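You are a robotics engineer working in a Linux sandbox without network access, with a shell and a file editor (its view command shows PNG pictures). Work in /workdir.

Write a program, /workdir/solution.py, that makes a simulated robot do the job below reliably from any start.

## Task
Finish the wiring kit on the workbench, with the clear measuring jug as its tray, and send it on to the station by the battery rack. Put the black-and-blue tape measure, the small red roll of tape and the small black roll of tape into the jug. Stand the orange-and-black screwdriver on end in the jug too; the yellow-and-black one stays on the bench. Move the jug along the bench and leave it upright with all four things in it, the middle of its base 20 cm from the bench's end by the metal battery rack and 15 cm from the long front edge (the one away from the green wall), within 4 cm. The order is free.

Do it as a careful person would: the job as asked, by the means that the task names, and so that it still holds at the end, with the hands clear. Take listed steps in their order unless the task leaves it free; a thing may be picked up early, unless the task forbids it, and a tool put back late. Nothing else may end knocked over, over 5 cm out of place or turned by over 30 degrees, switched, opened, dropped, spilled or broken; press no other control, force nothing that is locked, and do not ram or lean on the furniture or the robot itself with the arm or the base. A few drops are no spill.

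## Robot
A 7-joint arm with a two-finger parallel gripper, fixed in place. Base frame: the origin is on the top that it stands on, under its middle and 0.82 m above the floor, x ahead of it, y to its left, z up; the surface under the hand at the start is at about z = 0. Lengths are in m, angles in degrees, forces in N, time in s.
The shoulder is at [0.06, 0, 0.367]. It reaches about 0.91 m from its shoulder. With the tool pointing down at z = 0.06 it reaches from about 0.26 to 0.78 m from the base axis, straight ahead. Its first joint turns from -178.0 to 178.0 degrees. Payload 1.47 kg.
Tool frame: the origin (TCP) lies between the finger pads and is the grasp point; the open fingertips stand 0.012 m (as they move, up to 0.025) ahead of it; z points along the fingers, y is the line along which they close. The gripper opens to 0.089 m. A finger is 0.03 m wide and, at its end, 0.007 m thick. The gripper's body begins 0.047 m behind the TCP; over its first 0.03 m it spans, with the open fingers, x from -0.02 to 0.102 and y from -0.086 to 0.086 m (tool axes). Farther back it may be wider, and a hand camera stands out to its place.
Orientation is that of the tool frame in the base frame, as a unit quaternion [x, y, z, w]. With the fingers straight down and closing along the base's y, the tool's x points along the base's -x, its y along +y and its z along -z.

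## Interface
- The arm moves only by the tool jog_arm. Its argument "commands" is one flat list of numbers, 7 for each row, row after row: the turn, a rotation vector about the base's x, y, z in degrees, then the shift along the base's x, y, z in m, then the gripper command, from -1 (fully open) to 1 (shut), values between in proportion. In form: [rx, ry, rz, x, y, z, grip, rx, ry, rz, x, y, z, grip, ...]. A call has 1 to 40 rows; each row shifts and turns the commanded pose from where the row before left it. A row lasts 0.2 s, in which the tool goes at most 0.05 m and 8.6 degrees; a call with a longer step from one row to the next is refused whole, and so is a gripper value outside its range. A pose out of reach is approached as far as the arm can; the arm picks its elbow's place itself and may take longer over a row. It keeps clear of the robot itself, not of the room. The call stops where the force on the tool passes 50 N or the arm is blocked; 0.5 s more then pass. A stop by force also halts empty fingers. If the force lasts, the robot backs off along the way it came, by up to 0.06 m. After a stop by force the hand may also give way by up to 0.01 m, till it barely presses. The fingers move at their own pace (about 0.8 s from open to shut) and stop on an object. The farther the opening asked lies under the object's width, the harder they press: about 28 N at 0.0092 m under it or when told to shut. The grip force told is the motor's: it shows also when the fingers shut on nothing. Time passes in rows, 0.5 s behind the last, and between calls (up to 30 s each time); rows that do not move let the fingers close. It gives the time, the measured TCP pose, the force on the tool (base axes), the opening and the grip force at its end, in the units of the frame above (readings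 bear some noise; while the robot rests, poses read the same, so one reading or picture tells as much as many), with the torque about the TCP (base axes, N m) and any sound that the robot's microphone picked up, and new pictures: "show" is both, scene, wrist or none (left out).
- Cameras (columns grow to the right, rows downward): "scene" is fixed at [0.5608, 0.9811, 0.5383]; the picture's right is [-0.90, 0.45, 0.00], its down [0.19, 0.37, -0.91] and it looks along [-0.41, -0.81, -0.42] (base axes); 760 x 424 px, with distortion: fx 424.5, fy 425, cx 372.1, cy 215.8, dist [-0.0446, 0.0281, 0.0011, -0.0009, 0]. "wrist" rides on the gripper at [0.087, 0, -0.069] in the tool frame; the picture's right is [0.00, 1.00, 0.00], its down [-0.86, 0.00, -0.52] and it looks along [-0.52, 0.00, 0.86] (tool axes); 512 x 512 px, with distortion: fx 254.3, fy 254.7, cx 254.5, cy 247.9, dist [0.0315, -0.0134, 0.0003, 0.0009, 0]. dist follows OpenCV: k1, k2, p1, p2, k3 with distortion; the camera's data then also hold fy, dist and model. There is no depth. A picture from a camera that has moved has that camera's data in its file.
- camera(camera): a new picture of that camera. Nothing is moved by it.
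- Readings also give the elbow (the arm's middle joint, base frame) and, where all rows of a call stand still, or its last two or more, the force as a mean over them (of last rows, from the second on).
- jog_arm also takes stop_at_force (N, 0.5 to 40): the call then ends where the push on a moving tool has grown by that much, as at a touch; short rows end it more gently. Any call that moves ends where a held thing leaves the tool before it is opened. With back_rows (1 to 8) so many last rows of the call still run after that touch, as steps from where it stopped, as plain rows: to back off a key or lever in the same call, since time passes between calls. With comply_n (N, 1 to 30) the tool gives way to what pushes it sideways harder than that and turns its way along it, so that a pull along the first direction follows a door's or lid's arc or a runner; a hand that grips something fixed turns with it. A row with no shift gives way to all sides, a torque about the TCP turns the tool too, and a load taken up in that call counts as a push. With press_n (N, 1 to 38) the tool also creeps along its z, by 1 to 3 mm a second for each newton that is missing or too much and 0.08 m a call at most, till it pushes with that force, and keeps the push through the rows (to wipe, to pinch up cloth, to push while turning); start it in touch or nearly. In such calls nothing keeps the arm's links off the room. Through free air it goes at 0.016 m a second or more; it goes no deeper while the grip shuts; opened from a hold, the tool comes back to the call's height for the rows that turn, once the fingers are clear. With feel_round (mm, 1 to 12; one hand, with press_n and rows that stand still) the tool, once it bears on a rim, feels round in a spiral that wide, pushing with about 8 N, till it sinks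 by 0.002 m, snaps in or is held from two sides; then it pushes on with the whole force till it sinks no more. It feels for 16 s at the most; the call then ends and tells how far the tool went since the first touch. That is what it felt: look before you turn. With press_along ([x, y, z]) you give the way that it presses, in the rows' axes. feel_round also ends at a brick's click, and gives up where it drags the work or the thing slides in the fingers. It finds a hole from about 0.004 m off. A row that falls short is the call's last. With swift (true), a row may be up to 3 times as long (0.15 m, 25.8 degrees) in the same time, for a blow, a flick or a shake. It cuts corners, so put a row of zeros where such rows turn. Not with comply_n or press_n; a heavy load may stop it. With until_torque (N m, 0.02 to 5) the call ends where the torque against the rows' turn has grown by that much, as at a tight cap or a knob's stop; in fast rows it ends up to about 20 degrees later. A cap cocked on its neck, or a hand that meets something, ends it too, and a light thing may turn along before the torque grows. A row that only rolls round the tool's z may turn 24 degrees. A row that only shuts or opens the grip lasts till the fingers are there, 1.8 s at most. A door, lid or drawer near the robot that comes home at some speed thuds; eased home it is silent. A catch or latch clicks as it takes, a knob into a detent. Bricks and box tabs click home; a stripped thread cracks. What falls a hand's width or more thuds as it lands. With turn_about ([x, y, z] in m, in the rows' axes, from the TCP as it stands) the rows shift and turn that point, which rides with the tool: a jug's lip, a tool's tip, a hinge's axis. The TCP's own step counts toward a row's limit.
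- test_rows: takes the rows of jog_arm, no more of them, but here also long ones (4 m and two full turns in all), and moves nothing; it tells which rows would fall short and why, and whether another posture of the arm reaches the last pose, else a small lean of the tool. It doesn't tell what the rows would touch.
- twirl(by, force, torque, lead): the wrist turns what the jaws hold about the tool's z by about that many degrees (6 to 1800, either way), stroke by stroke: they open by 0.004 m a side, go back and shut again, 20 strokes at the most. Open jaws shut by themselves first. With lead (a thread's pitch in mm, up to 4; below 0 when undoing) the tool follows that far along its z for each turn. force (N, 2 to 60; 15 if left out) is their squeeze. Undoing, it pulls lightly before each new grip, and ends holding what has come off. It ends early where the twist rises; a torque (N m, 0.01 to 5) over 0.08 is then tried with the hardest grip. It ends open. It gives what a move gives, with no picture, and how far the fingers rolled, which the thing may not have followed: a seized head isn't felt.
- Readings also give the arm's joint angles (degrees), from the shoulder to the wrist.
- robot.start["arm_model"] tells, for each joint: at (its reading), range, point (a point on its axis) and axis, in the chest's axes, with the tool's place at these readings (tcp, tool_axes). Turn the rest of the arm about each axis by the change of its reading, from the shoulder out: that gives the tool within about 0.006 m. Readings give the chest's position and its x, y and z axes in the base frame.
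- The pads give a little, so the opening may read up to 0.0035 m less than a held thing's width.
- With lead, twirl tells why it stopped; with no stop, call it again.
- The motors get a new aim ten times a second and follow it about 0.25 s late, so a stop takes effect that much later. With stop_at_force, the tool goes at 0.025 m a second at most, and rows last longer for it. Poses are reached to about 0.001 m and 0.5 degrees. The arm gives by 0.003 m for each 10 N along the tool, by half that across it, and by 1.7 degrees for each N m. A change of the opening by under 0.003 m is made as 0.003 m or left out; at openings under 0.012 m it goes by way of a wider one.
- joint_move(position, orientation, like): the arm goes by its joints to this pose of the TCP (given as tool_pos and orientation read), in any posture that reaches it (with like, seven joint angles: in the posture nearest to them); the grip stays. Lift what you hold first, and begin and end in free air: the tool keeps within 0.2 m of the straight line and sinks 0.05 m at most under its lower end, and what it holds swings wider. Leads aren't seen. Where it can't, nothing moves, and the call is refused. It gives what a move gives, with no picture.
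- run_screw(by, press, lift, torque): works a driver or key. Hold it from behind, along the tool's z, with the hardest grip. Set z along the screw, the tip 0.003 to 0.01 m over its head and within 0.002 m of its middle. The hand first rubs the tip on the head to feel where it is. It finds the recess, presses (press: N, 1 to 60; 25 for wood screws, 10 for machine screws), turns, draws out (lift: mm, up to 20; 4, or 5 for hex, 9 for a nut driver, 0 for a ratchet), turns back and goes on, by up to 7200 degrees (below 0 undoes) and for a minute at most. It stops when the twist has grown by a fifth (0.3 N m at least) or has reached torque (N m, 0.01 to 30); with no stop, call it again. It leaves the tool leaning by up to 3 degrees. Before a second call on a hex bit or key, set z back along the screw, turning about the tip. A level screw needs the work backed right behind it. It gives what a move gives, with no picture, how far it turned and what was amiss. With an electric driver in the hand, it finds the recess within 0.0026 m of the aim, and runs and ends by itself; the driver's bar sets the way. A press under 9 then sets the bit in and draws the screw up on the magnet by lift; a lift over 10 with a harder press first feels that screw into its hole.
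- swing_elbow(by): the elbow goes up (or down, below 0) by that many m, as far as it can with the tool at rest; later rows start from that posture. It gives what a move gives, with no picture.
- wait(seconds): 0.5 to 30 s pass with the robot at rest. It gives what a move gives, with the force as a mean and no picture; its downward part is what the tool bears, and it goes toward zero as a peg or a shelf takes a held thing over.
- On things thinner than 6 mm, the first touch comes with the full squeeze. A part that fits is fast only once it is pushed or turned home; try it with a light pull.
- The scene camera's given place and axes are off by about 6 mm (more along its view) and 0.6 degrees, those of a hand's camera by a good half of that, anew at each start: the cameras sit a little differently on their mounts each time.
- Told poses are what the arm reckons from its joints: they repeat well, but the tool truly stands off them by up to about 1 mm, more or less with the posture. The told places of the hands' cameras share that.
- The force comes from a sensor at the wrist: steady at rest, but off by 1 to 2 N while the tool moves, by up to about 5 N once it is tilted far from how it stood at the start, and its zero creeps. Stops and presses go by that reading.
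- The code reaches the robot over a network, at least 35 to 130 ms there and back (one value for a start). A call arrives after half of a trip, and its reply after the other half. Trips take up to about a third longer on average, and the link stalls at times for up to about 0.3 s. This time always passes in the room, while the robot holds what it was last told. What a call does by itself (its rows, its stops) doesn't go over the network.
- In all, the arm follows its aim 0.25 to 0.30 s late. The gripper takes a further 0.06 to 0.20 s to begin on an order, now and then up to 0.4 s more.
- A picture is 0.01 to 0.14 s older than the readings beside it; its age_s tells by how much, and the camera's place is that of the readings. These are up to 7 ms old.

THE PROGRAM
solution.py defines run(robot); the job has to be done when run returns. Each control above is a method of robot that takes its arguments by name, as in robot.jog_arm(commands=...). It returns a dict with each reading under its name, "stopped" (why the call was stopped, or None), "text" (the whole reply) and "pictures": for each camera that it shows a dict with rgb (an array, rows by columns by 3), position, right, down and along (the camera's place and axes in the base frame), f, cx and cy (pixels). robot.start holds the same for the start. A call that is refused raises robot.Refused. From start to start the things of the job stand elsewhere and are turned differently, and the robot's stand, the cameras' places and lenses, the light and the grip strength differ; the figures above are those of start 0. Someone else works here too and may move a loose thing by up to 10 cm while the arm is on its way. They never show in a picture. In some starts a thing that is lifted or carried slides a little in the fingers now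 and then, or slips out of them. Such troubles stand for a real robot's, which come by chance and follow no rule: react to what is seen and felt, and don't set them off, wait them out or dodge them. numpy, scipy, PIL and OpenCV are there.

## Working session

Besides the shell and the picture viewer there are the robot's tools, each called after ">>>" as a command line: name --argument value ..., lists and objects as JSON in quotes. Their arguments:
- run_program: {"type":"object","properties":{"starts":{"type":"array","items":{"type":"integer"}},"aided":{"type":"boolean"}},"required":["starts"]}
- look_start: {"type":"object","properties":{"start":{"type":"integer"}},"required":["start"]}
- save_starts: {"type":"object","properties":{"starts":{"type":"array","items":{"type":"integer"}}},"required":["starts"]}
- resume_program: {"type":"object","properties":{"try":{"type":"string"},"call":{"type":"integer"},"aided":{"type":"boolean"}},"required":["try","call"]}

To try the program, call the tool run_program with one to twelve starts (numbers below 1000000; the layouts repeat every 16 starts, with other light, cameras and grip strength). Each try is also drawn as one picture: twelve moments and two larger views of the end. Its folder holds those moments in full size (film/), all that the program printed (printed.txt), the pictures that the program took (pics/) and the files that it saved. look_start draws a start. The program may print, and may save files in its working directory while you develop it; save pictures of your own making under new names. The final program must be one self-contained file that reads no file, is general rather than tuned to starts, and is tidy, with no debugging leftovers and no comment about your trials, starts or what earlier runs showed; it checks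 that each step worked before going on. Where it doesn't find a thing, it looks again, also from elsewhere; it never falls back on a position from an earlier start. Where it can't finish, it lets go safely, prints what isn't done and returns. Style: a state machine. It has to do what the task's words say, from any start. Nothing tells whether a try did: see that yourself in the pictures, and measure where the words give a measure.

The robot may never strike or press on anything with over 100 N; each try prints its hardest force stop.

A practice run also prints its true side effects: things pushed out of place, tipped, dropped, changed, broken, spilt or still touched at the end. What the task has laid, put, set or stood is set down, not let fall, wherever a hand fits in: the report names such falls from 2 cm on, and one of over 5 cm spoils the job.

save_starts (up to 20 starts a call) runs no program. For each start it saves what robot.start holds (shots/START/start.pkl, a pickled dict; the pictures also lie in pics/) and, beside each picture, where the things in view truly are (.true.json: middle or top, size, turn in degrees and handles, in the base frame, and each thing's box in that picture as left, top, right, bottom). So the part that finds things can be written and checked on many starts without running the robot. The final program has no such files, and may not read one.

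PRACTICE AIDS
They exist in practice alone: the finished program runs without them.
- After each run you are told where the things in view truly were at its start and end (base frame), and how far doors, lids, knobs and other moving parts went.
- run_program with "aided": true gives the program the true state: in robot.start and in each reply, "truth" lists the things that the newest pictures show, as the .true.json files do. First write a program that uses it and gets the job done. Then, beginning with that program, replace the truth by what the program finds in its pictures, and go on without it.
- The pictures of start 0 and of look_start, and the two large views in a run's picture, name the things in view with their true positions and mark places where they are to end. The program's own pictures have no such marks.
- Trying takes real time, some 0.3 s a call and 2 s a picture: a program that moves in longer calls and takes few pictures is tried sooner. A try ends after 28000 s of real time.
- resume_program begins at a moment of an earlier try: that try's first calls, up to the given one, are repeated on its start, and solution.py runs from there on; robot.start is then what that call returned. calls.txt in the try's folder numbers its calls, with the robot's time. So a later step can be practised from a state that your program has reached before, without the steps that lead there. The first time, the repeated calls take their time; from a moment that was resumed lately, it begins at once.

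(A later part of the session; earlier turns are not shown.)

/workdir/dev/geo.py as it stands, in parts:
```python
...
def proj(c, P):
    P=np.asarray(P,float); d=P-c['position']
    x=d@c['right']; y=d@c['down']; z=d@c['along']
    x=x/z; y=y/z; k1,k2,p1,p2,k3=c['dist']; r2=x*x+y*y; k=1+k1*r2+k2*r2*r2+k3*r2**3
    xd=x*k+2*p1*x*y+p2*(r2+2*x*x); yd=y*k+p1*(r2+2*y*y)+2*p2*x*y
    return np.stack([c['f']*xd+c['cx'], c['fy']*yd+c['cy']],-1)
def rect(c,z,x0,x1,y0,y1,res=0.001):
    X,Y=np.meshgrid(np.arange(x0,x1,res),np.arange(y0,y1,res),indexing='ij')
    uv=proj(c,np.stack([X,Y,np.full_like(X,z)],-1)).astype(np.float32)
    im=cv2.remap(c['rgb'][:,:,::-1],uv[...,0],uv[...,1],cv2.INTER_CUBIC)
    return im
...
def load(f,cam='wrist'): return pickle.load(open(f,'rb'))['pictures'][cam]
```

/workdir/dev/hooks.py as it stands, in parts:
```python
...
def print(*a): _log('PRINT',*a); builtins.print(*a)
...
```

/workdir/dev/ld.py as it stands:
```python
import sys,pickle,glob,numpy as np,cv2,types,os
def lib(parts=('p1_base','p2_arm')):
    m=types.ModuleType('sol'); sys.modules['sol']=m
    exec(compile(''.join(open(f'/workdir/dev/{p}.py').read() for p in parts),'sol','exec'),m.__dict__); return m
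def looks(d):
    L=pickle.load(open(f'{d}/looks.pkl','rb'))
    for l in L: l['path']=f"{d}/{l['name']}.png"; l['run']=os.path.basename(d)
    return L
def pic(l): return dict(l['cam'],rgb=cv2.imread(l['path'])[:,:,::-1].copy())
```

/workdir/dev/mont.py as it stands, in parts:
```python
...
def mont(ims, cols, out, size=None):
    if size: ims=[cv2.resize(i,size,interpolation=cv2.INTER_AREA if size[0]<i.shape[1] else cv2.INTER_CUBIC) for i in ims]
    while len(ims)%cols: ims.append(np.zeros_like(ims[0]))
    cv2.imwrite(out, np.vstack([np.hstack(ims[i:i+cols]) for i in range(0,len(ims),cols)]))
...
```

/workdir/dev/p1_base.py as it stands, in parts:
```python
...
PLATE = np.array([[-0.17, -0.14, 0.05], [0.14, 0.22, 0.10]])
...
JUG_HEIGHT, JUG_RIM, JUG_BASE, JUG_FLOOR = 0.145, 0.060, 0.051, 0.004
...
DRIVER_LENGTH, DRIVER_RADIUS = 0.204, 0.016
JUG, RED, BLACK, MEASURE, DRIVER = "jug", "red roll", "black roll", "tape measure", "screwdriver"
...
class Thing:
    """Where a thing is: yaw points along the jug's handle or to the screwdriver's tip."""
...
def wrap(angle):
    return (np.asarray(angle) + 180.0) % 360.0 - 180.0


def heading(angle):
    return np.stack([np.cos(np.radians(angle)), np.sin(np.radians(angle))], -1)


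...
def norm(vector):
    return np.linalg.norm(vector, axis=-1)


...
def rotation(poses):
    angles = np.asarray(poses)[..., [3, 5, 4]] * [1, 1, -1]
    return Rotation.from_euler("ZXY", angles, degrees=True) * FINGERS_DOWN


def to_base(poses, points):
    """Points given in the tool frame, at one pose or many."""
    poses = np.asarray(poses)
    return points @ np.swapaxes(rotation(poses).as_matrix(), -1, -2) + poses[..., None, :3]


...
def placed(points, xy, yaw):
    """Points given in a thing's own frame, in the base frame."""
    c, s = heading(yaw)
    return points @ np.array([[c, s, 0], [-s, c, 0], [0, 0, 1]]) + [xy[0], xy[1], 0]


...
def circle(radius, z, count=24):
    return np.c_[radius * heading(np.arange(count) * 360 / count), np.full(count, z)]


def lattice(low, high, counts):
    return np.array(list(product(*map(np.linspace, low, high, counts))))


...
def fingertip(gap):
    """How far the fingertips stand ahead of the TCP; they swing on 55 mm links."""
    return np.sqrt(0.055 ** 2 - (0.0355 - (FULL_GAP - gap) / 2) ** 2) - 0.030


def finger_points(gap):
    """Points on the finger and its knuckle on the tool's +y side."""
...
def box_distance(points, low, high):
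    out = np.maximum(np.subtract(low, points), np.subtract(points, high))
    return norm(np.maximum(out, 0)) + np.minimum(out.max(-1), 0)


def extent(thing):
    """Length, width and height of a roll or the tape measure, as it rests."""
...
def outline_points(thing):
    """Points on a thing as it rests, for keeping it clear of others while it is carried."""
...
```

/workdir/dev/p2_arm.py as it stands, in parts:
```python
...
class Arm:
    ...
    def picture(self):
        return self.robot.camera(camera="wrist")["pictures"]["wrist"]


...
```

View /workdir/v/a.png

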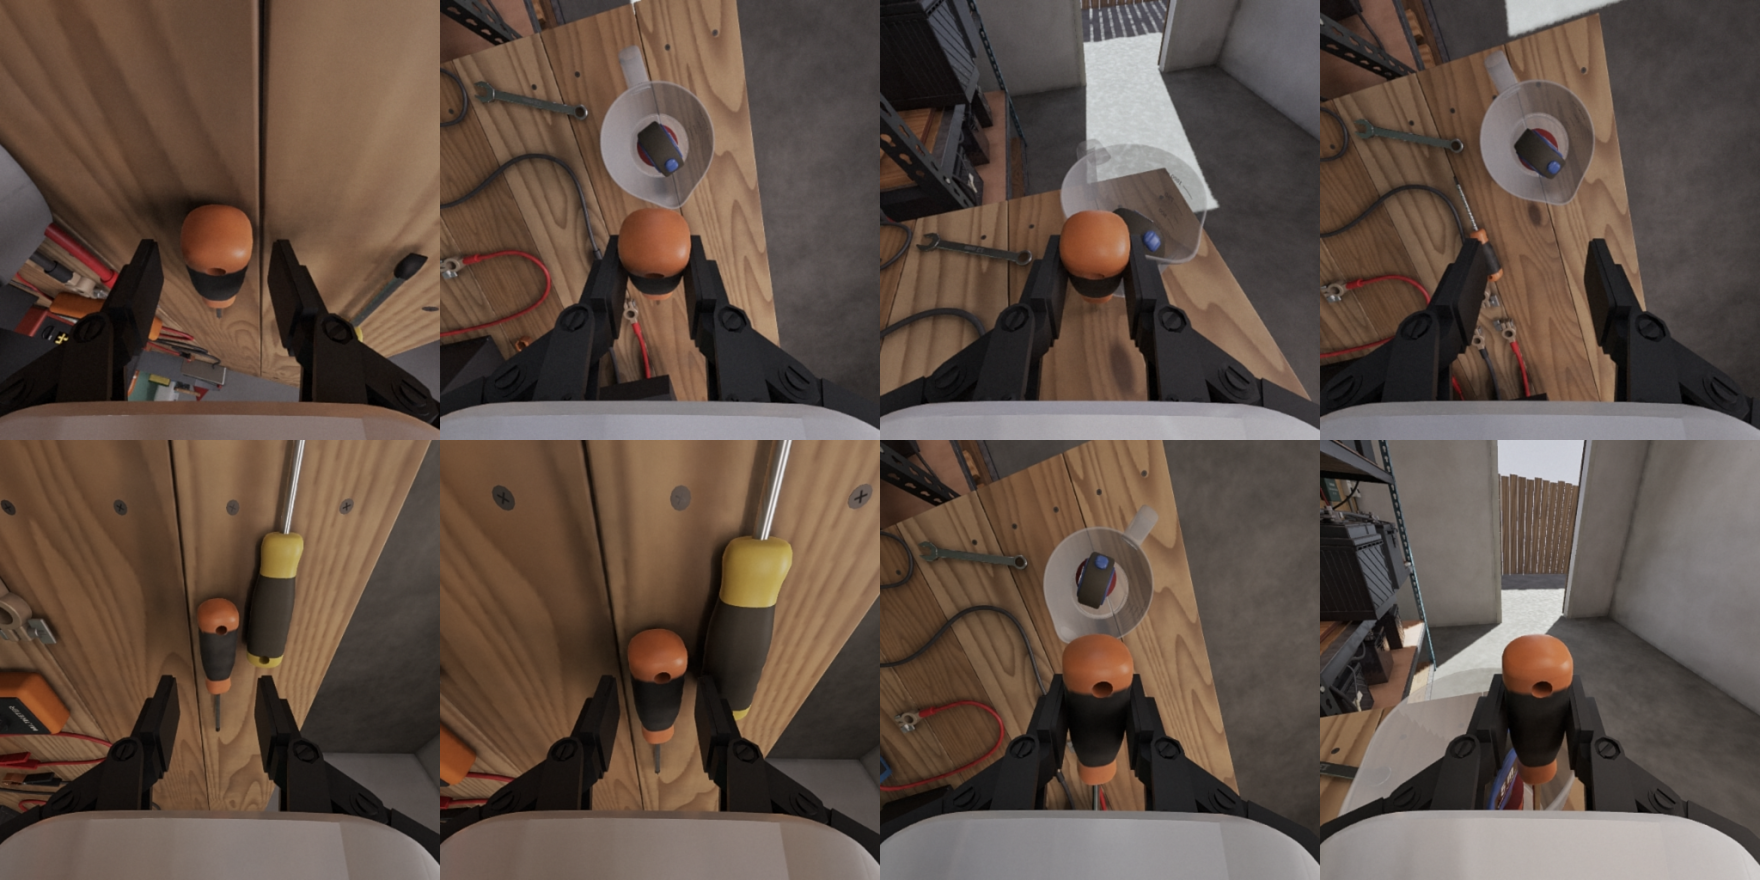

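```bash
cd /workdir; cat > dev/col.py <<'E'
import sys; sys.path.insert(0,'/workdir/dev')
from ld import *; from geo import proj
S=lib()
runs=['runs/007_start1']+sorted(glob.glob('runs/008_*'))
rng=np.random.default_rng(0)
def samp(c,P):
    uv=proj(c,P); ok=(uv[:,0]>2)&(uv[:,0]<509)&(uv[:,1]>2)&(uv[:,1]<280); uv=uv[ok].round().astype(int)
    return c['rgb'][uv[:,1],uv[:,0]].astype(float)
def feat(p): 
    l=np.log(p+4); return np.c_[l[:,0]-l[:,1],l[:,1]-l[:,2],l.mean(1)]
for r in runs:
    out={}
    for l in looks(r):
        if l['pose'][2]>0.32 or l['pose'][2]<0.09 or l['load']: continue
        c=pic(l); w=samp(c,np.c_[rng.uniform(0.17,0.35,4000),rng.uniform(-0.6,0.75,4000),np.zeros(4000)])
        if len(w)<200: continue
        ref=np.median(feat(w),0); out.setdefault('ref',[]).append(ref[None]); out.setdefault('wood',[]).append(feat(w)-ref)
        for k,t in l['seen'].items():
            if k in l['inside']: continue
            xy=np.array(t['centre'][:2]); P={}
            if 'roll' in k: P[k]=S.placed(S.circle(0.025,0.019,40),xy,0)
            if k=='screwdriver':
                P['butt']=S.placed(S.lattice((-0.094,-0.007,0.028),(-0.088,0.007,0.028),(3,5,1)),xy,t['yaw']); P['grip']=S.placed(S.lattice((-0.06,-0.007,0.028),(-0.03,0.007,0.028),(6,5,1)),xy,t['yaw'])
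            if k=='spare': P['yellow']=S.placed(S.lattice((-0.025,-0.006,0.028),(-0.012,0.006,0.028),(3,5,1)),xy,t['yaw'])
            if k=='tape measure': P[k]=S.placed(S.lattice((-0.02,-0.008,0.06),(0.02,0.008,0.06),(8,4,1)),xy,t['yaw'])
            if k=='jug': P[k]=S.placed(S.circle(0.055,0.08,60),xy-0.0145*S.heading(t['yaw']),0)
            for kk,p in P.items():
                s=samp(c,p)
                if len(s): out.setdefault(kk,[]).append(feat(s)-ref)
    print(r)
    for k,v in out.items():
        v=np.vstack(v); q=np.percentile(v,[10,50,90],axis=0)
        if k in('ref','wood','red roll','black roll','butt','grip','tape measure','jug','yellow'): print('   %-13s'%k,' | '.join('%5.2f %5.2f %5.2f'%tuple(q[:,i]) for i in range(3)))
E
python dev/col.py > v/col.txt; for k in ref wood red black butt grip yellow tape jug; do grep "   $k" v/col.txt; done
```

```text
   ref            0.21  0.30  0.31 |  0.21  0.33  0.35 |  4.58  4.68  4.78
   ref            0.22  0.31  0.32 |  0.22  0.32  0.33 |  4.34  4.49  4.66
   ref            0.13  0.24  0.26 |  0.12  0.24  0.28 |  4.65  4.78  4.86
   ref            0.19  0.30  0.31 |  0.19  0.32  0.33 |  4.40  4.61  4.67
   ref            0.19  0.26  0.28 |  0.16  0.22  0.23 |  4.79  4.86  4.98
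   ref            0.08  0.20  0.21 |  0.07  0.22  0.24 |  4.50  4.56  4.67
   ref            0.18  0.24  0.27 |  0.11  0.24  0.25 |  4.44  4.65  4.78
   ref            0.27  0.30  0.31 |  0.23  0.26  0.28 |  4.27  4.37  4.45
   ref            0.17  0.26  0.27 |  0.19  0.28  0.30 |  4.48  4.56  4.71
   wood          -0.13  0.00  0.08 | -0.19  0.00  0.06 | -0.29  0.00  0.24
   wood          -0.14  0.00  0.06 | -0.18  0.00  0.06 | -0.33  0.00  0.27
   wood          -0.14  0.00  0.09 | -0.17  0.00  0.11 | -0.34  0.00  0.31
   wood          -0.17  0.00  0.07 | -0.26  0.00  0.06 | -0.25  0.00  0.26
   wood          -0.15  0.00  0.07 | -0.22  0.00  0.05 | -0.28  0.00  0.23
   wood          -0.16  0.00  0.06 | -0.21  0.00  0.07 | -0.26  0.00  0.31
   wood          -0.13  0.00  0.08 | -0.19  0.00  0.05 | -0.40  0.00  0.22
   wood          -0.20  0.00  0.06 | -0.24  0.00  0.06 | -0.29  0.00  0.36
   wood          -0.17  0.00  0.06 | -0.23  0.00  0.05 | -0.34  0.00  0.28
   red roll       0.63  0.74  0.84 | -0.24 -0.22 -0.20 | -0.43 -0.32 -0.24
   red roll       0.53  0.63  0.88 | -0.26 -0.24 -0.22 | -0.44 -0.12  0.00
   red roll       0.30  0.56  0.80 | -0.25 -0.23 -0.15 | -0.30 -0.10  0.01
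   red roll       0.01  0.63  0.80 | -0.24 -0.20 -0.04 | -0.46 -0.23 -0.05
   red roll       0.62  0.75  0.93 | -0.22 -0.19 -0.17 | -0.56 -0.33 -0.24
   red roll       0.16  0.57  0.77 | -0.25 -0.21 -0.13 | -0.24 -0.09  0.23
   red roll       0.14  0.70  0.92 | -0.24 -0.16 -0.08 | -0.46 -0.32  0.15
   red roll       0.62  0.73  0.88 | -0.26 -0.22 -0.17 | -0.46 -0.19 -0.04
   red roll       0.61  0.77  0.91 | -0.23 -0.20 -0.11 | -0.56 -0.43 -0.29
   black roll    -0.22 -0.19 -0.17 | -0.29 -0.25 -0.23 | -0.79 -0.68 -0.52
   black roll    -0.24 -0.22 -0.19 | -0.30 -0.28 -0.26 | -0.91 -0.62 -0.47
   black roll    -0.23 -0.20 -0.14 | -0.28 -0.25 -0.15 | -0.78 -0.67 -0.52
   black roll    -0.20 -0.17 -0.10 | -0.27 -0.23 -0.14 | -0.69 -0.56 -0.38
   black roll    -0.22 -0.18 -0.15 | -0.29 -0.25 -0.20 | -0.89 -0.76 -0.68
   black roll    -0.26 -0.18 -0.07 | -0.30 -0.22 -0.10 | -0.85 -0.68  0.13
   black roll    -0.19 -0.13 -0.06 | -0.27 -0.19 -0.07 | -1.06 -0.86 -0.05
   black roll    -0.26 -0.22 -0.15 | -0.34 -0.29 -0.22 | -0.94 -0.72 -0.62
   black roll    -0.25 -0.21 -0.17 | -0.31 -0.28 -0.20 | -0.84 -0.69 -0.59
   butt           0.08  0.21  0.50 | -0.05  0.11  0.39 | -1.36 -0.20  0.09
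   butt           0.08  0.19  0.45 |  0.01  0.09  0.38 | -0.97  0.12  0.38
   butt           0.15  0.28  0.32 |  0.08  0.17  0.22 | -0.28 -0.10  0.19
   butt           0.05  0.17  0.68 | -0.02  0.06  0.23 | -1.86  0.07  0.26
   butt          -0.01  0.14  0.35 | -0.10  0.11  0.28 | -0.96 -0.17  0.28
   butt           0.00  0.15  0.42 | -0.05  0.04  0.19 | -1.12  0.09  0.39
   butt           0.09  0.22  0.39 | -0.04  0.09  0.25 | -0.98 -0.22  0.14
   butt           0.04  0.22  0.64 | -0.04  0.08  0.30 | -1.36 -0.13  0.26
   butt           0.02  0.15  0.29 | -0.03  0.08  0.15 |  0.01  0.23  0.39
   grip          -0.20 -0.18  0.03 | -0.24 -0.22  0.03 | -0.65 -0.50  0.07
   grip          -0.22 -0.20 -0.13 | -0.26 -0.24 -0.18 | -0.88 -0.47 -0.30
   grip          -0.19 -0.18 -0.17 | -0.24 -0.21 -0.17 | -0.91 -0.71 -0.48
   grip          -0.20 -0.17 -0.12 | -0.28 -0.22 -0.17 | -0.83 -0.66 -0.56
   grip          -0.20 -0.18 -0.16 | -0.27 -0.24 -0.22 | -0.78 -0.49 -0.20
   grip          -0.25 -0.18 -0.11 | -0.27 -0.23 -0.16 | -1.01 -0.80 -0.55
   grip          -0.17 -0.12  0.15 | -0.25 -0.20  0.07 | -1.15 -0.73 -0.33
   grip          -0.25 -0.20  0.05 | -0.26 -0.21  0.01 | -0.98 -0.80 -0.35
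   grip          -0.21 -0.18 -0.14 | -0.27 -0.22 -0.19 | -0.98 -0.76 -0.54
   yellow        -0.18 -0.14 -0.08 |  0.12  0.28  0.42 |  0.01  0.22  0.33
   yellow        -0.20 -0.16 -0.11 | -0.07  0.24  0.39 | -0.38  0.39  0.62
   yellow        -0.19 -0.14 -0.11 | -0.10  0.18  0.39 | -0.48  0.19  0.42
   yellow        -0.19 -0.14 -0.06 | -0.11  0.15  0.38 | -0.49  0.24  0.39
   yellow        -0.19 -0.14 -0.10 |  0.05  0.29  0.38 | -0.04  0.19  0.40
   yellow        -0.17 -0.12 -0.01 |  0.01  0.18  0.37 | -0.00  0.22  0.44
   yellow        -0.12 -0.07  0.01 | -0.10  0.28  0.42 | -0.94 -0.16  0.22
   yellow        -0.18 -0.11 -0.07 | -0.02  0.34  0.41 | -0.80  0.17  0.43
   yellow        -0.21 -0.15 -0.01 |  0.10  0.27  0.38 | -0.05  0.33  0.47
   tape measure  -0.20 -0.17 -0.14 | -0.21 -0.14 -0.10 | -0.91 -0.49 -0.30
   tape measure  -0.31 -0.15  0.05 | -0.47 -0.13  0.04 | -0.78 -0.52 -0.03
   tape measure  -0.31 -0.16 -0.06 | -0.52 -0.11 -0.01 | -0.76 -0.54 -0.27
   tape measure  -0.20 -0.13  0.01 | -0.22 -0.12  0.01 | -0.81 -0.56  0.15
   tape measure  -0.37 -0.16 -0.11 | -0.57 -0.17 -0.10 | -1.07 -0.58  0.11
   tape measure  -0.41 -0.18 -0.13 | -0.68 -0.16 -0.10 | -0.76 -0.42 -0.19
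   tape measure  -0.41 -0.15 -0.11 | -0.67 -0.15 -0.11 | -0.77 -0.52 -0.11
   tape measure  -0.39 -0.17 -0.14 | -0.65 -0.14 -0.08 | -0.70 -0.52 -0.07
   tape measure  -0.41 -0.18 -0.14 | -0.63 -0.14 -0.06 | -0.99 -0.63 -0.31
   jug           -0.24 -0.13 -0.01 | -0.29 -0.20 -0.02 | -0.25  0.12  0.34
   jug           -0.21 -0.13 -0.01 | -0.27 -0.20 -0.04 | -0.18  0.17  0.35
   jug           -0.20 -0.08  0.00 | -0.26 -0.12 -0.01 | -0.20  0.17  0.40
   jug           -0.24 -0.15 -0.03 | -0.31 -0.23 -0.06 | -0.22  0.14  0.33
   jug           -0.22 -0.14  0.00 | -0.27 -0.21 -0.02 | -0.19  0.20  0.40
   jug           -0.23 -0.13 -0.01 | -0.28 -0.18 -0.04 | -0.17  0.19  0.42
   jug           -0.20 -0.12 -0.01 | -0.27 -0.19 -0.02 | -0.31  0.10  0.37
   jug           -0.25 -0.18 -0.08 | -0.29 -0.23 -0.12 | -0.17  0.24  0.57
   jug           -0.22 -0.13 -0.02 | -0.26 -0.19 -0.02 | -0.17  0.15  0.39
```

```bash
cd /workdir; python - <<'E'
import sys; sys.path.insert(0,'/workdir/dev')
from ld import *; from mont import mont; from geo import rect
S=lib(); ims=[]
runs=['runs/007_start1']+sorted(glob.glob('runs/008_*'))
for r in runs:
    L=looks(r); m=np.max([cv2.imread(l['path']).astype(np.float32).mean(2) for l in L[:4]],0)
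    im=cv2.cvtColor(np.clip(m*1.6,0,255).astype(np.uint8),cv2.COLOR_GRAY2BGR)
    c=L[0]['cam']; from geo import proj
    g=L[0]['gap']; P=S.to_base(L[0]['pose'],np.vstack([S.finger_points(g),S.finger_points(g)*[1,-1,1]]))
    for u,v in proj(c,P): cv2.circle(im,(int(round(u)),int(round(v))),1,(0,0,255),-1)
    ims.append(im[260:400,40:470])
mont(ims,3,'v/a.png',(600,195))
ims=[]
for r in (runs[1],runs[3],runs[6]):
  L=looks(r)
  for n in (1,2,7,8,9,21):
    l=L[n]; t=l['known']['jug']; xy=np.array(t['centre'][:2])-0.0145*S.heading(t['yaw'])
    im=rect(pic(l),0.145,xy[0]-0.125,xy[0]+0.125,xy[1]-0.125,xy[1]+0.125,0.25/300)[:300,:300].copy()
    cv2.putText(im,l['name'],(2,12),0,0.4,(0,255,0)); ims.append(im)
mont(ims,6,'v/b.png')
E
```

```text
(no output)
```

View /workdir/v/a.png

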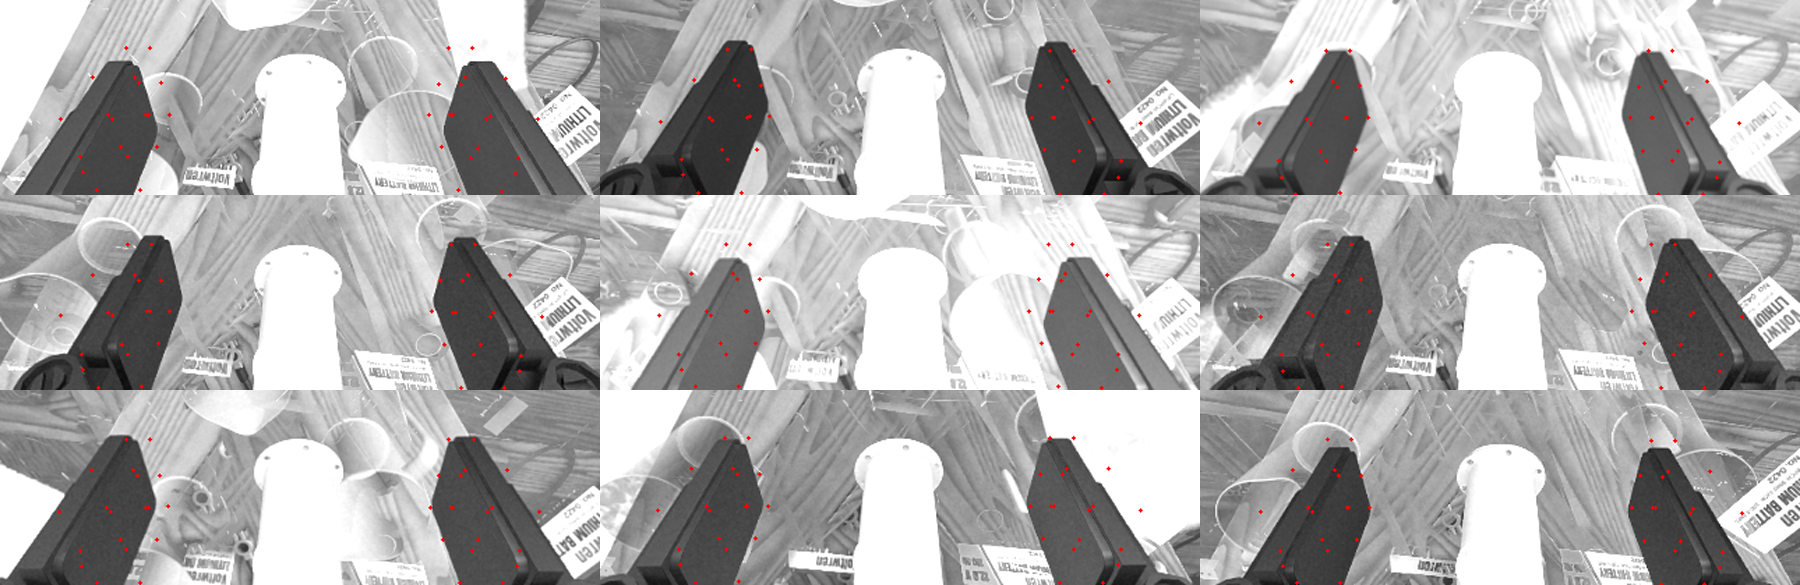

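View /workdir/v/b.png

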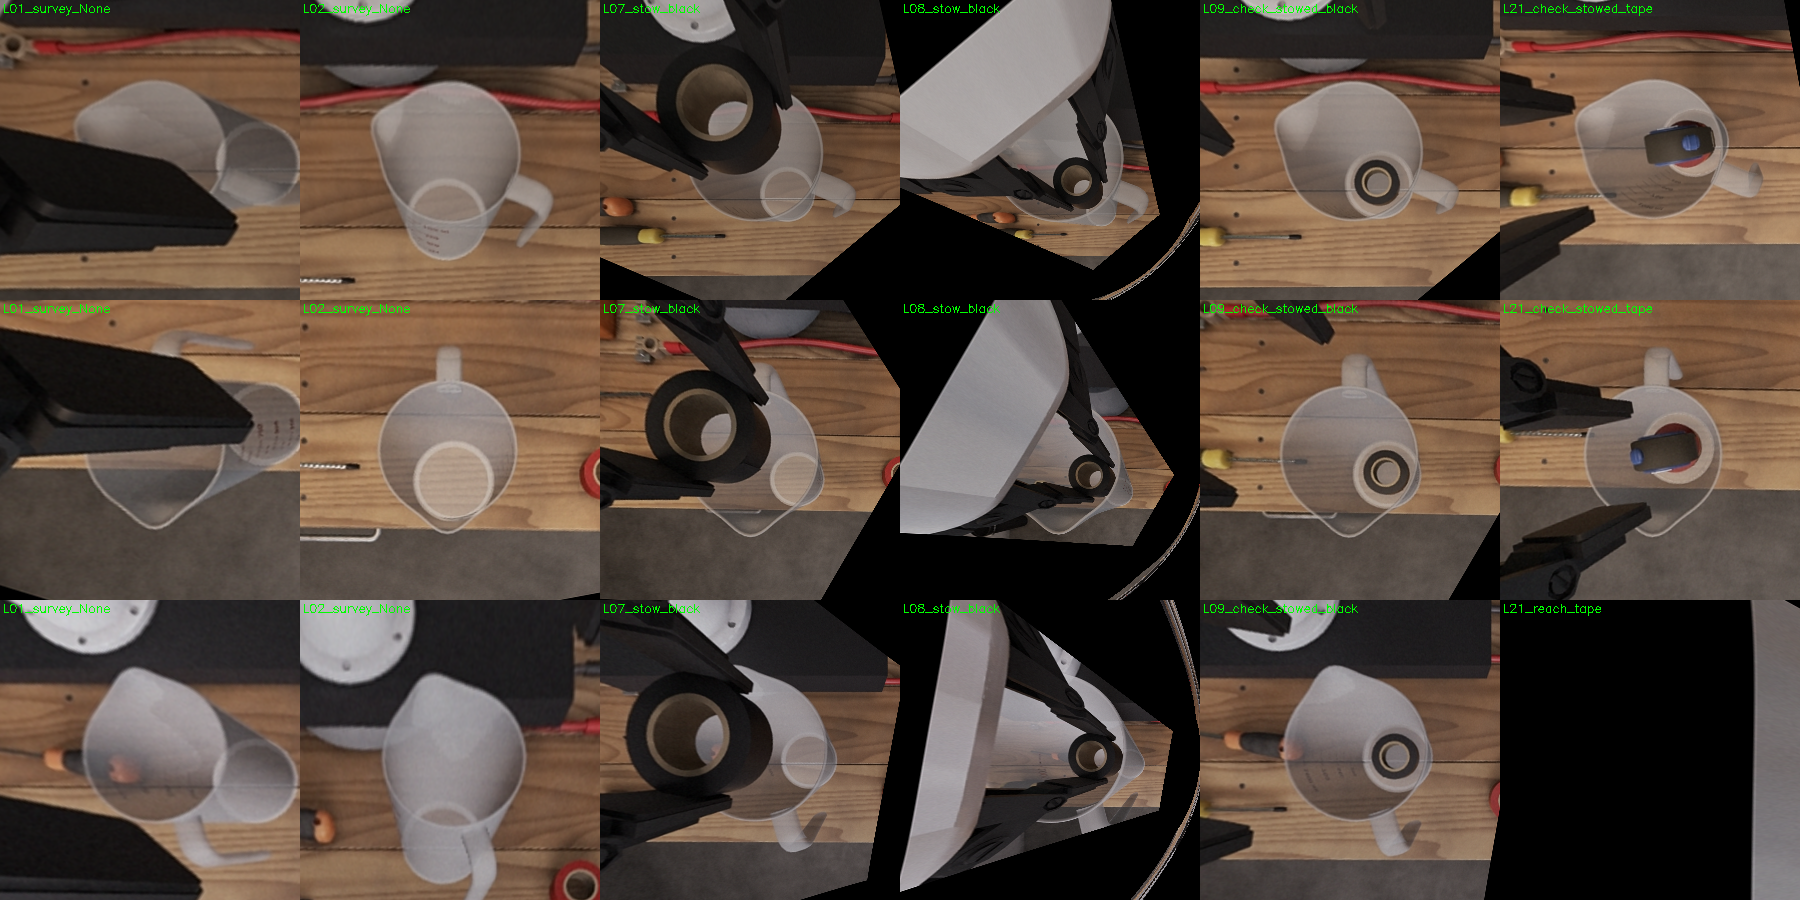

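```bash
cd /workdir; cat > dev/p3_eyes.py <<'E'


# ---------------------------------------------------------------- seeing

CELL = 0.002
GRID = np.stack(np.meshgrid(np.arange(-0.12, 0.56, CELL), np.arange(-0.80, 0.96, CELL),
                            indexing="ij"), -1)


def cell_of(xy):
    return (np.asarray(xy)[..., :2] - GRID[0, 0]) / CELL


def sample(image, rows_and_columns):
    return ndimage.map_coordinates(image, np.moveaxis(rows_and_columns, -1, 0), order=1,
                                   mode="nearest")


def ramp(value, start, end):
    return np.clip((value - start) / (end - start), 0, 1)


def beyond(points, corners):
    """How far 2-D points lie outside the convex outline of corners (below 0 inside)."""
    hull = cv2.convexHull(corners.astype(np.float32))[:, 0]
    edges = np.roll(hull, -1, 0) - hull
    normals = edges[:, ::-1] * [1, -1] / np.maximum(norm(edges), 1e-9)[:, None]
    return (points @ normals.T - (hull * normals).sum(1)).max(-1)


def outline_mask(shape, corners, margin):
    """The convex outline of corners (rows and columns), grown by margin, as a picture."""
    mask = np.zeros(shape, np.uint8)
    hull = cv2.convexHull(np.clip(corners[:, ::-1], -5e3, 5e3).round().astype(np.int32))
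    cv2.fillConvexPoly(mask, hull, 1)
    cv2.polylines(mask, [hull], True, 1, 2 * margin + 1)
    return mask > 0


def pixels_of(picture, rays):
    """Rows and columns at which the camera sees things that lie along rays from it."""
    depth = np.maximum(rays @ picture["along"], 1e-3)
    x, y = rays @ picture["right"] / depth, rays @ picture["down"] / depth
    k1, k2, p1, p2, k3 = picture["dist"]
    r2 = np.minimum(x * x + y * y, 2.5)
    scale = 1 + r2 * (k1 + r2 * (k2 + r2 * k3)) + 2 * np.clip(p1 * y + p2 * x, -0.01, 0.01)
    return np.stack([picture["cy"] + picture["fy"] * (y * scale + p1 * r2),
                     picture["cx"] + picture["f"] * (x * scale + p2 * r2)], -1)


def mount_error(pictures, pose, gap):
    """How far the camera sits off its told place (tool axes), from where it sees the fingertips.

    The pictures have different backgrounds, so only the fingers are dark in all of them.
    """
    last = pictures[-1]
    bright = cv2.blur(np.max([picture["rgb"].mean(2) for picture in pictures], 0), (3, 3))
    tips = np.array([[0.0128, side * (gap / 2 + 0.0032), fingertip(gap)] for side in (-1, 1)])

    def expected(error):
        return pixels_of(last, to_base(pose, tips - error) - last["position"])

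    found = []
    for row, column in expected(0).astype(int):
        top, left = row - 35, column - 45
        patch = bright[top:row + 45, left:column + 45]
        fingers = cv2.morphologyEx(np.uint8(patch < np.mean(np.percentile(patch, (8, 65)))),
                                   cv2.MORPH_OPEN, np.ones((5, 5)))
        labels, _ = ndimage.label(fingers)
        rows, columns = np.nonzero(labels == np.argmax(np.bincount(labels.flat, fingers.flat)))
        found.append([top + rows.min(), left + columns[rows < rows.min() + 6].mean()])
    fit = optimize.least_squares(lambda error: (expected(error) - found).ravel(), np.zeros(3),
                                 x_scale=0.001)
    return fit.x if norm(fit.x) < 0.02 and np.abs(fit.fun).max() < 3 else np.zeros(3)


class View:
    """A picture of the hand's camera, laid out on GRID as if all it shows were flat on the bench."""

    def __init__(self, picture, pose, gap, load, mount):
        self.picture = picture
        self.eye = picture["position"] + rotation(pose).apply(mount)
        rgb = picture["rgb"].astype(np.float32)
        self.logs = np.log(cv2.GaussianBlur(rgb, (0, 0), max(0.6, 0.2 / self.eye[2])) + 4)
        finger = finger_points(gap)
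        parts = [finger, finger * [1, -1, 1]] + ([load.points] if load else [])
        self.clear = np.zeros(rgb.shape[:2], np.float32)
        self.clear[2:-90, 2:-2] = 1
        for part in parts:
            self.clear[outline_mask(self.clear.shape, self.project(to_base(pose, part)), 4)] = 0
        logs, self.seen = self.plane(0.0)
        self.colours = colours_of(logs, self.seen)

    def project(self, points):
        return pixels_of(self.picture, points - self.eye)

    def shadow(self, points):
        """Where points appear on the bench's plane."""
        rays = points - self.eye
        return self.eye[:2] + rays[..., :2] * self.eye[2] / np.maximum(-rays[..., 2:], 0.005)

    def covered_by(self, points, margin=0):
        return outline_mask(GRID.shape[:2], cell_of(self.shadow(points)), margin)

    def plane(self, z):
        """The picture's colours on GRID at height z, and where they are really seen."""
        rows, columns = np.moveaxis(self.project(np.dstack([GRID, 0 * GRID[..., 0] + z])), -1, 0)
        logs, clear = (cv2.remap(image, np.float32(columns), np.float32(rows), cv2.INTER_LINEAR)
                       for image in (self.logs, self.clear))
        steep = norm(GRID - self.eye[:2]) < 0.06 + 1.2 * (self.eye[2] - z)
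        return logs, (clear > 0.99) & steep

    def shows(self, thing):
        """Whether the thing would be seen well if it were there."""
        return sample(self.seen * 1.0, cell_of(self.shadow(outline_points(thing)))).mean() > 0.75


def colours_of(logs, seen):
    """Maps (0 to 1) of the things' colours, judged against the wood to be free of the light."""
    red, green, blue = np.moveaxis(logs, -1, 0)
    tones = np.stack([red - green, green - blue, logs.mean(-1)], -1)
    wood = tones[seen & (tones[..., :2].min(-1) > 0.09) & (tones[..., 0] < 0.55)]
    if len(wood) < 200:
        wood = np.array([[0.28, 0.28, 4.6]])
    warmth = wood[:, 0] + wood[:, 1]
    wood = wood[(warmth >= np.percentile(warmth, 30)) & (warmth <= np.percentile(warmth, 90))]
    redder, yellower, lighter = np.moveaxis(tones - np.median(wood, 0), -1, 0)
    grey = ramp(redder + yellower, -0.14, -0.28)
    maps = {
        "red": ramp(redder, 0.20, 0.42) * ramp(yellower, 0.02, -0.08),
        "orange": ramp(redder + yellower, 0.12, 0.26) * ramp(redder, 0.06, 0.14)
        * ramp(yellower, -0.10, -0.02) * ramp(lighter, -1.0, -0.6),
        "blue": ramp(yellower, -0.42, -0.58) * ramp(redder, -0.24, -0.34),
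        "black": np.maximum(grey * ramp(lighter, -0.05, -0.3), ramp(lighter, -1.2, -1.5))}
    maps["case"] = np.maximum(maps["black"], maps["blue"])
    yellow = ramp(yellower - redder, 0.15, 0.3)
    maps["other"] = np.max([grey, yellow, *maps.values()], 0)
    return {name: np.float32(image * seen) for name, image in maps.items()}


# ---- rolls, tape measure and screwdriver: coloured solids are matched to the colour maps

def rod(start, end, radius):
    """A stretch of the lying screwdriver, measured from its tip."""
    ring = circle(radius, 0, 12)[:, [2, 0, 1]] + [0, 0, DRIVER_RADIUS - 0.0005]
    return np.vstack([ring + [DRIVER_LENGTH / 2 - place, 0, 0] for place in (start, end)])


def solids(thing):
    """The thing's convex parts as (colour, points, whether it is a hole), in the base frame."""
    length, width, height = extent(thing)
    if thing.kind == DRIVER:
        parts = [("orange", np.vstack([rod(0.182, 0.196, 0.016), rod(0.196, 0.204, 0.010)])),
                 ("black", np.vstack([rod(0.122, 0.15, 0.012), rod(0.15, 0.180, 0.016)])),
                 ("orange", rod(0.102, 0.119, 0.012)), ("other", rod(0.0, 0.100, 0.003))]
        return [(colour, placed(points, thing.xy, thing.yaw), False) for colour, points in parts]
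    colour = {RED: "red", BLACK: "black", MEASURE: "case"}[thing.kind]
    disc = circle(1.0, 0, 20)
    if thing.kind == MEASURE:
        disc = np.sign(disc) * np.abs(disc) ** 0.85
    if thing.flat:
        faces = [disc * [length / 2, width / 2, 0] + [0, 0, z] for z in (0, height)]
    else:
        faces = [disc[:, [0, 2, 1]] * [length / 2, 0, height / 2] + [0, y, height / 2]
                 for y in (-width / 2, width / 2)]
    parts = [(np.vstack(faces), False)]
    if thing.flat and thing.kind != MEASURE:
        parts.append((circle(0.0185, height), True))
    return [(colour, placed(points, thing.xy, thing.yaw), hole) for points, hole in parts]


def regions(thing, flatten, cells):
    """Yields (colour, mask over cells, weight): a colour counts for inside, against outside."""
    parts = solids(thing)
    out = np.array([beyond(cells, flatten(points)) for _, points, _ in parts])
    masks, holes = ramp(out, CELL / 2, -CELL / 2), np.array([hole for _, _, hole in parts])
    around = (1 - masks.max(0)) * ramp(out.min(0), 0.009, 0.005)
    share = 1 / (~holes).sum()
    for (colour, _, hole), mask in zip(parts, masks):
        if hole:
            yield colour, mask, -0.5
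        else:
            yield colour, mask * (1 - masks[holes].sum(0)), share
            yield colour, around * (1 if len(parts) < 3 else ramp(
                out[len(out) - 1 - [m is mask for m in masks][::-1].count(True) * 0], 1, 0)), -0.6 * share


E
python - <<'E'
s=open('/workdir/dev/p3_eyes.py').read()
s=s[:s.index('def regions(')]
s+='''def regions(thing, flatten, cells):
    """Yields (colour, mask over cells, weight): a colour counts for inside, against around."""
    parts = solids(thing)
    distances = np.array([beyond(cells, flatten(points)) for _, points, _ in parts])
    masks = ramp(distances, CELL / 2, -CELL / 2)
    holes = np.array([is_hole for _, _, is_hole in parts])
    share = 1 / np.count_nonzero(~holes)
    for (colour, _, is_hole), mask, distance in zip(parts, masks, distances):
        if is_hole:
            yield colour, mask, -0.4
        else:
            yield colour, mask * (1 - masks[holes].sum(0)), share
            yield colour, (1 - masks.max(0)) * ramp(distance, 0.009, 0.005), -0.6 * share


def turns_of(thing):
    if thing.kind == DRIVER:
        return range(0, 360, 15)
    return (0,) if thing.flat else range(0, 180, 30)


def peaks(image, count, spacing):
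    """Rows and columns of the highest local maxima."""
    tops = np.argwhere(image == ndimage.maximum_filter(image, spacing))
    return tops[np.argsort(-image[tuple(tops.T)])[:count]]


def candidates(view, model):
    """Rough places at which the view looks like the model seen from above."""
    cells = lattice((-0.108, -0.108), (0.108, 0.108), (55, 55)).reshape(55, 55, 2)
    small = {name: cv2.blur(image, (3, 3))[::2, ::2] for name, image in view.colours.items()}
    yaws, scores = turns_of(model), []
    for yaw in yaws:
        kernels = {}
        for colour, mask, weight in regions(replace(model, yaw=yaw), lambda p: p[:, :2], cells):
            kernels[colour] = kernels.get(colour, 0) + weight * mask / mask.sum()
        scores.append(sum(cv2.filter2D(small[name], -1, kernel) for name, kernel in kernels.items()))
    best, middle = np.max(scores, 0), np.mean([points[:, 2].mean() for _, points, _ in solids(model)])
    if model.kind == MEASURE:
        best *= ramp(cv2.blur(small["blue"], (19, 19)), 0.0, 0.01)
    for row, column in peaks(best, 3, 11):
        if best[row, column] > 0.3:
            xy = view.eye[:2] + (GRID[2 * row, 2 * column] - view.eye[:2]) * (1 - middle / view.eye[2])
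            yield replace(model, xy=xy, yaw=yaws[np.argmax([s[row, column] for s in scores])])


def refined(guess, score_of, turns):
    """The thing near guess that scores best."""
    def moved(step):
        return replace(guess, xy=guess.xy + 0.005 * step[:2], yaw=guess.yaw + 8 * step[2:].sum())

    size = 3 if turns else 2
    fit = optimize.minimize(lambda step: -score_of(moved(step)), np.zeros(size), method="Nelder-Mead",
                            options={"initial_simplex": np.vstack([np.zeros(size), np.eye(size)]),
                                     "xatol": 0.05, "fatol": 0.002, "maxfev": 120})
    return replace(moved(fit.x), score=-fit.fun)


def fit_solid(view, guess):
    near = view.covered_by(np.vstack([points for _, points, _ in solids(guess)]), 14)
    cells, seen = GRID[near], view.seen[near]
    colours = {name: image[near] for name, image in view.colours.items()}
    if seen.sum() < 100:
        return replace(guess, score=0.0)

    def score_of(thing):
        return sum(weight * (mask @ colours[colour]) / max(mask @ seen, 0.5 * mask.sum(), 10)
                   for colour, mask, weight in regions(thing, view.shadow, cells))

    thing = refined(guess, score_of, len(turns_of(guess)) > 1)
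    blue = view.colours["blue"][view.covered_by(solids(thing)[0][1])].mean()
    if thing.kind == MEASURE:
        thing.score *= ramp(blue, 0.0, 0.015)
    return thing


# ---- the jug: its rim, foot ring and handle are brighter than their sides in blue light

def rim_line():
    """Points along the jug's rim with its spout, and their outward directions."""
    angles = np.arange(0, 360, 6.0)
    off = np.abs(angles - 180)
    radius = np.interp(off, [0, 6, 12, 18, 24, 30, 40], [711, 696, 663, 633, 611, 597, 588]) / 1e4
    return np.c_[radius[:, None] * heading(angles), 0 * angles + JUG_HEIGHT], circle(1, 0, 60)


def jug_evidence(view, jug):
    """How well the rim, the foot ring and the handle show, and how much of each is in view."""
    pixel = max(0.001, norm(np.r_[jug.xy, JUG_HEIGHT] - view.eye) / view.picture["f"])
    rim, outward = rim_line()
    foot, radial = circle(0.047, 0.003, 40), circle(1, 0, 40)
    arch = np.array([[r, 0, z] for r, z in ((0.066, 0.137), (0.073, 0.137), (0.080, 0.136),
                                            (0.087, 0.133), (0.093, 0.127), (0.098, 0.115))])
    aside = np.array([[0, 1, 0]])
    pairs = ((np.vstack([rim, rim]), np.vstack([outward, -outward]) * 2.6 * pixel),
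             (np.vstack([foot, foot]), np.vstack([radial, -radial]) * 0.007),
             (np.vstack([arch + 0.007 * aside, arch - 0.007 * aside]),
              np.repeat([0.008, -0.008], len(arch))[:, None] * aside))
    evidence = []
    for points, offsets in pairs:
        pixels = view.project(placed(np.stack([points, points + offsets]), jug.xy, jug.yaw))
        on, off = sample(view.logs[..., 2], pixels)
        clear = sample(view.clear, pixels).min(0)
        evidence.append((np.mean(np.tanh((on - off) / 0.08) * clear), clear.mean()))
    return np.array(evidence).T


def jug_score(view, jug):
    shown, in_view = np.array([0.55, 0.3, 0.15]) @ jug_evidence(view, jug).T
    return shown / max(in_view, 0.4)


def jug_candidates(view):
    offsets = lattice((-0.066, -0.066), (0.066, 0.066), (67, 67)).reshape(67, 67, 2)
    radius, total = norm(offsets), 0
    for z, edges in ((JUG_HEIGHT, ((0.061, -1.0), (0.056, 0.6))), (0.003, ((0.051, -0.5), (0.043, 0.5)))):
        logs, seen = view.plane(z)
        slopes = np.array(np.gradient(logs[..., 2])) * cv2.erode(np.uint8(seen), np.ones((3, 3)))
        slopes /= np.hypot(*slopes) + 0.02
        rings = sum(sign * ramp(np.abs(radius - r), 0.003, 0) / r for r, sign in edges) / 4700
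        total += sum(cv2.filter2D(slopes[i], -1, rings * offsets[..., i] / (radius + 1e-9))
                     for i in (0, 1))
    total[box_distance(GRID, *PLATE[:, :2]) < 0.04] = 0
    return [Thing(JUG, GRID[row, column]) for row, column in peaks(total, 3, 9)]


def fit_jug(view, guess, known):
    """The handle keeps its known direction unless the view speaks against it."""
    def merit(yaw):
        same = known and norm(known.xy - guess.xy) < 0.015 and abs(wrap(yaw - known.yaw)) < 10
        return jug_score(view, replace(guess, yaw=yaw)) + 0.05 * bool(same)

    guess = replace(guess, yaw=max(range(0, 360, 8), key=merit))
    return refined(guess, lambda jug: jug_score(view, jug), True)


def find(view, kind, known):
    """The thing as the view shows it, or None. It is first sought where it was known to be."""
    def fit(guess):
        return fit_jug(view, guess, known) if kind == JUG else fit_solid(view, guess)

    fits = [fit(known)] if known else []
    if not fits or fits[0].score < SURE[kind]:
        if kind == JUG:
            guesses = jug_candidates(view)
        else:
            rests = {MEASURE: (False, True)}.get(kind, (True,))
            guesses = [guess for flat in rests
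                       for guess in candidates(view, Thing(kind, np.zeros(2), flat=flat))]
        fits += map(fit, guesses)
    best = max(fits, key=lambda thing: thing.score, default=None)
    return best if best and best.score > LEAST[kind] else None


SURE = {JUG: 0.5, RED: 0.7, BLACK: 0.7, MEASURE: 0.7, DRIVER: 0.6}
LEAST = {JUG: 0.0, RED: 0.0, BLACK: 0.0, MEASURE: 0.0, DRIVER: 0.0}
'''
open('/workdir/dev/p3_eyes.py','w').write(s)
E
cat >> dev/ld.py <<'E'
def eyes(): return lib(('p1_base','p2_arm','p3_eyes'))
def runs(*pats): return [r for p in pats for r in sorted(glob.glob('/workdir/runs/'+p))]
def mount(S,L): return S.mount_error([pic(l) for l in L[:4]],L[3]['pose'],L[3]['gap'])
def view(S,l,m):
    ld=l['load'] and types.SimpleNamespace(points=l['load']['points'])
    return S.View(pic(l),l['pose'],l['gap'],ld,m)
def true_thing(S,kind,t):
    xy=np.array(t['centre'][:2]); flat=True
    if kind==S.JUG: xy=xy-0.0145*S.heading(t['yaw'])
    if kind==S.MEASURE: flat=t['foot_top_z'][1]-t['foot_top_z'][0]<0.045
    if kind in (S.RED,S.BLACK): flat=t['tilt']<45 or t['tilt']>135
    return S.Thing(kind,xy,t['yaw'],flat)
E
python - <<'E'
import sys,time; sys.path.insert(0,'/workdir/dev')
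from ld import *; from mont import mont
S=eyes(); ims=[]; M=[]
for r in runs('007*','008*'):
    L=looks(r); m=mount(S,L); print(r[-8:],(m*1000).round(1)); M.append(m)
print(np.mean(M,0)*1000)
for r,n in (('008_start16',1),('008_start20',3),('008_start21',0),('008_start23',2)):
    L=looks('runs/'+r); t=time.time(); v=view(S,L[n],mount(S,L)); print(time.time()-t)
    lg,_=v.plane(0); im=np.uint8(np.clip(np.exp(lg)-4,0,255))[:,:,::-1]*v.seen[...,None]
    c=v.colours; cm=np.zeros(im.shape,np.float32)
    for k,col in (('other',(90,90,90)),('black',(255,255,255)),('red',(0,0,255)),('orange',(0,160,255)),('blue',(255,0,0))):
        cm=cm*(1-c[k][...,None])+c[k][...,None]*col
    ims+= [im,np.uint8(cm)]
mont(ims,2,'v/a.png')
E
```

```text
7_start1 [-7.4 -0.1 11. ]
_start16 [-3.8  1.7 -1.4]
_start18 [ 0.4  1.9 -1.6]
_start19 [-1.8 -3.  -3.8]
_start20 [-4.7 -0.9  8.2]
_start21 [-4.9 -4.3  0.6]
_start22 [-8.   2.1  5.4]
_start23 [0. 0. 0.]
_start24 [0.5 0.4 0.6]
[-3.29144807 -0.24869886  2.12007918]
0.11992692947387695
0.12088155746459961
0.10378599166870117
0.10309958457946777
```

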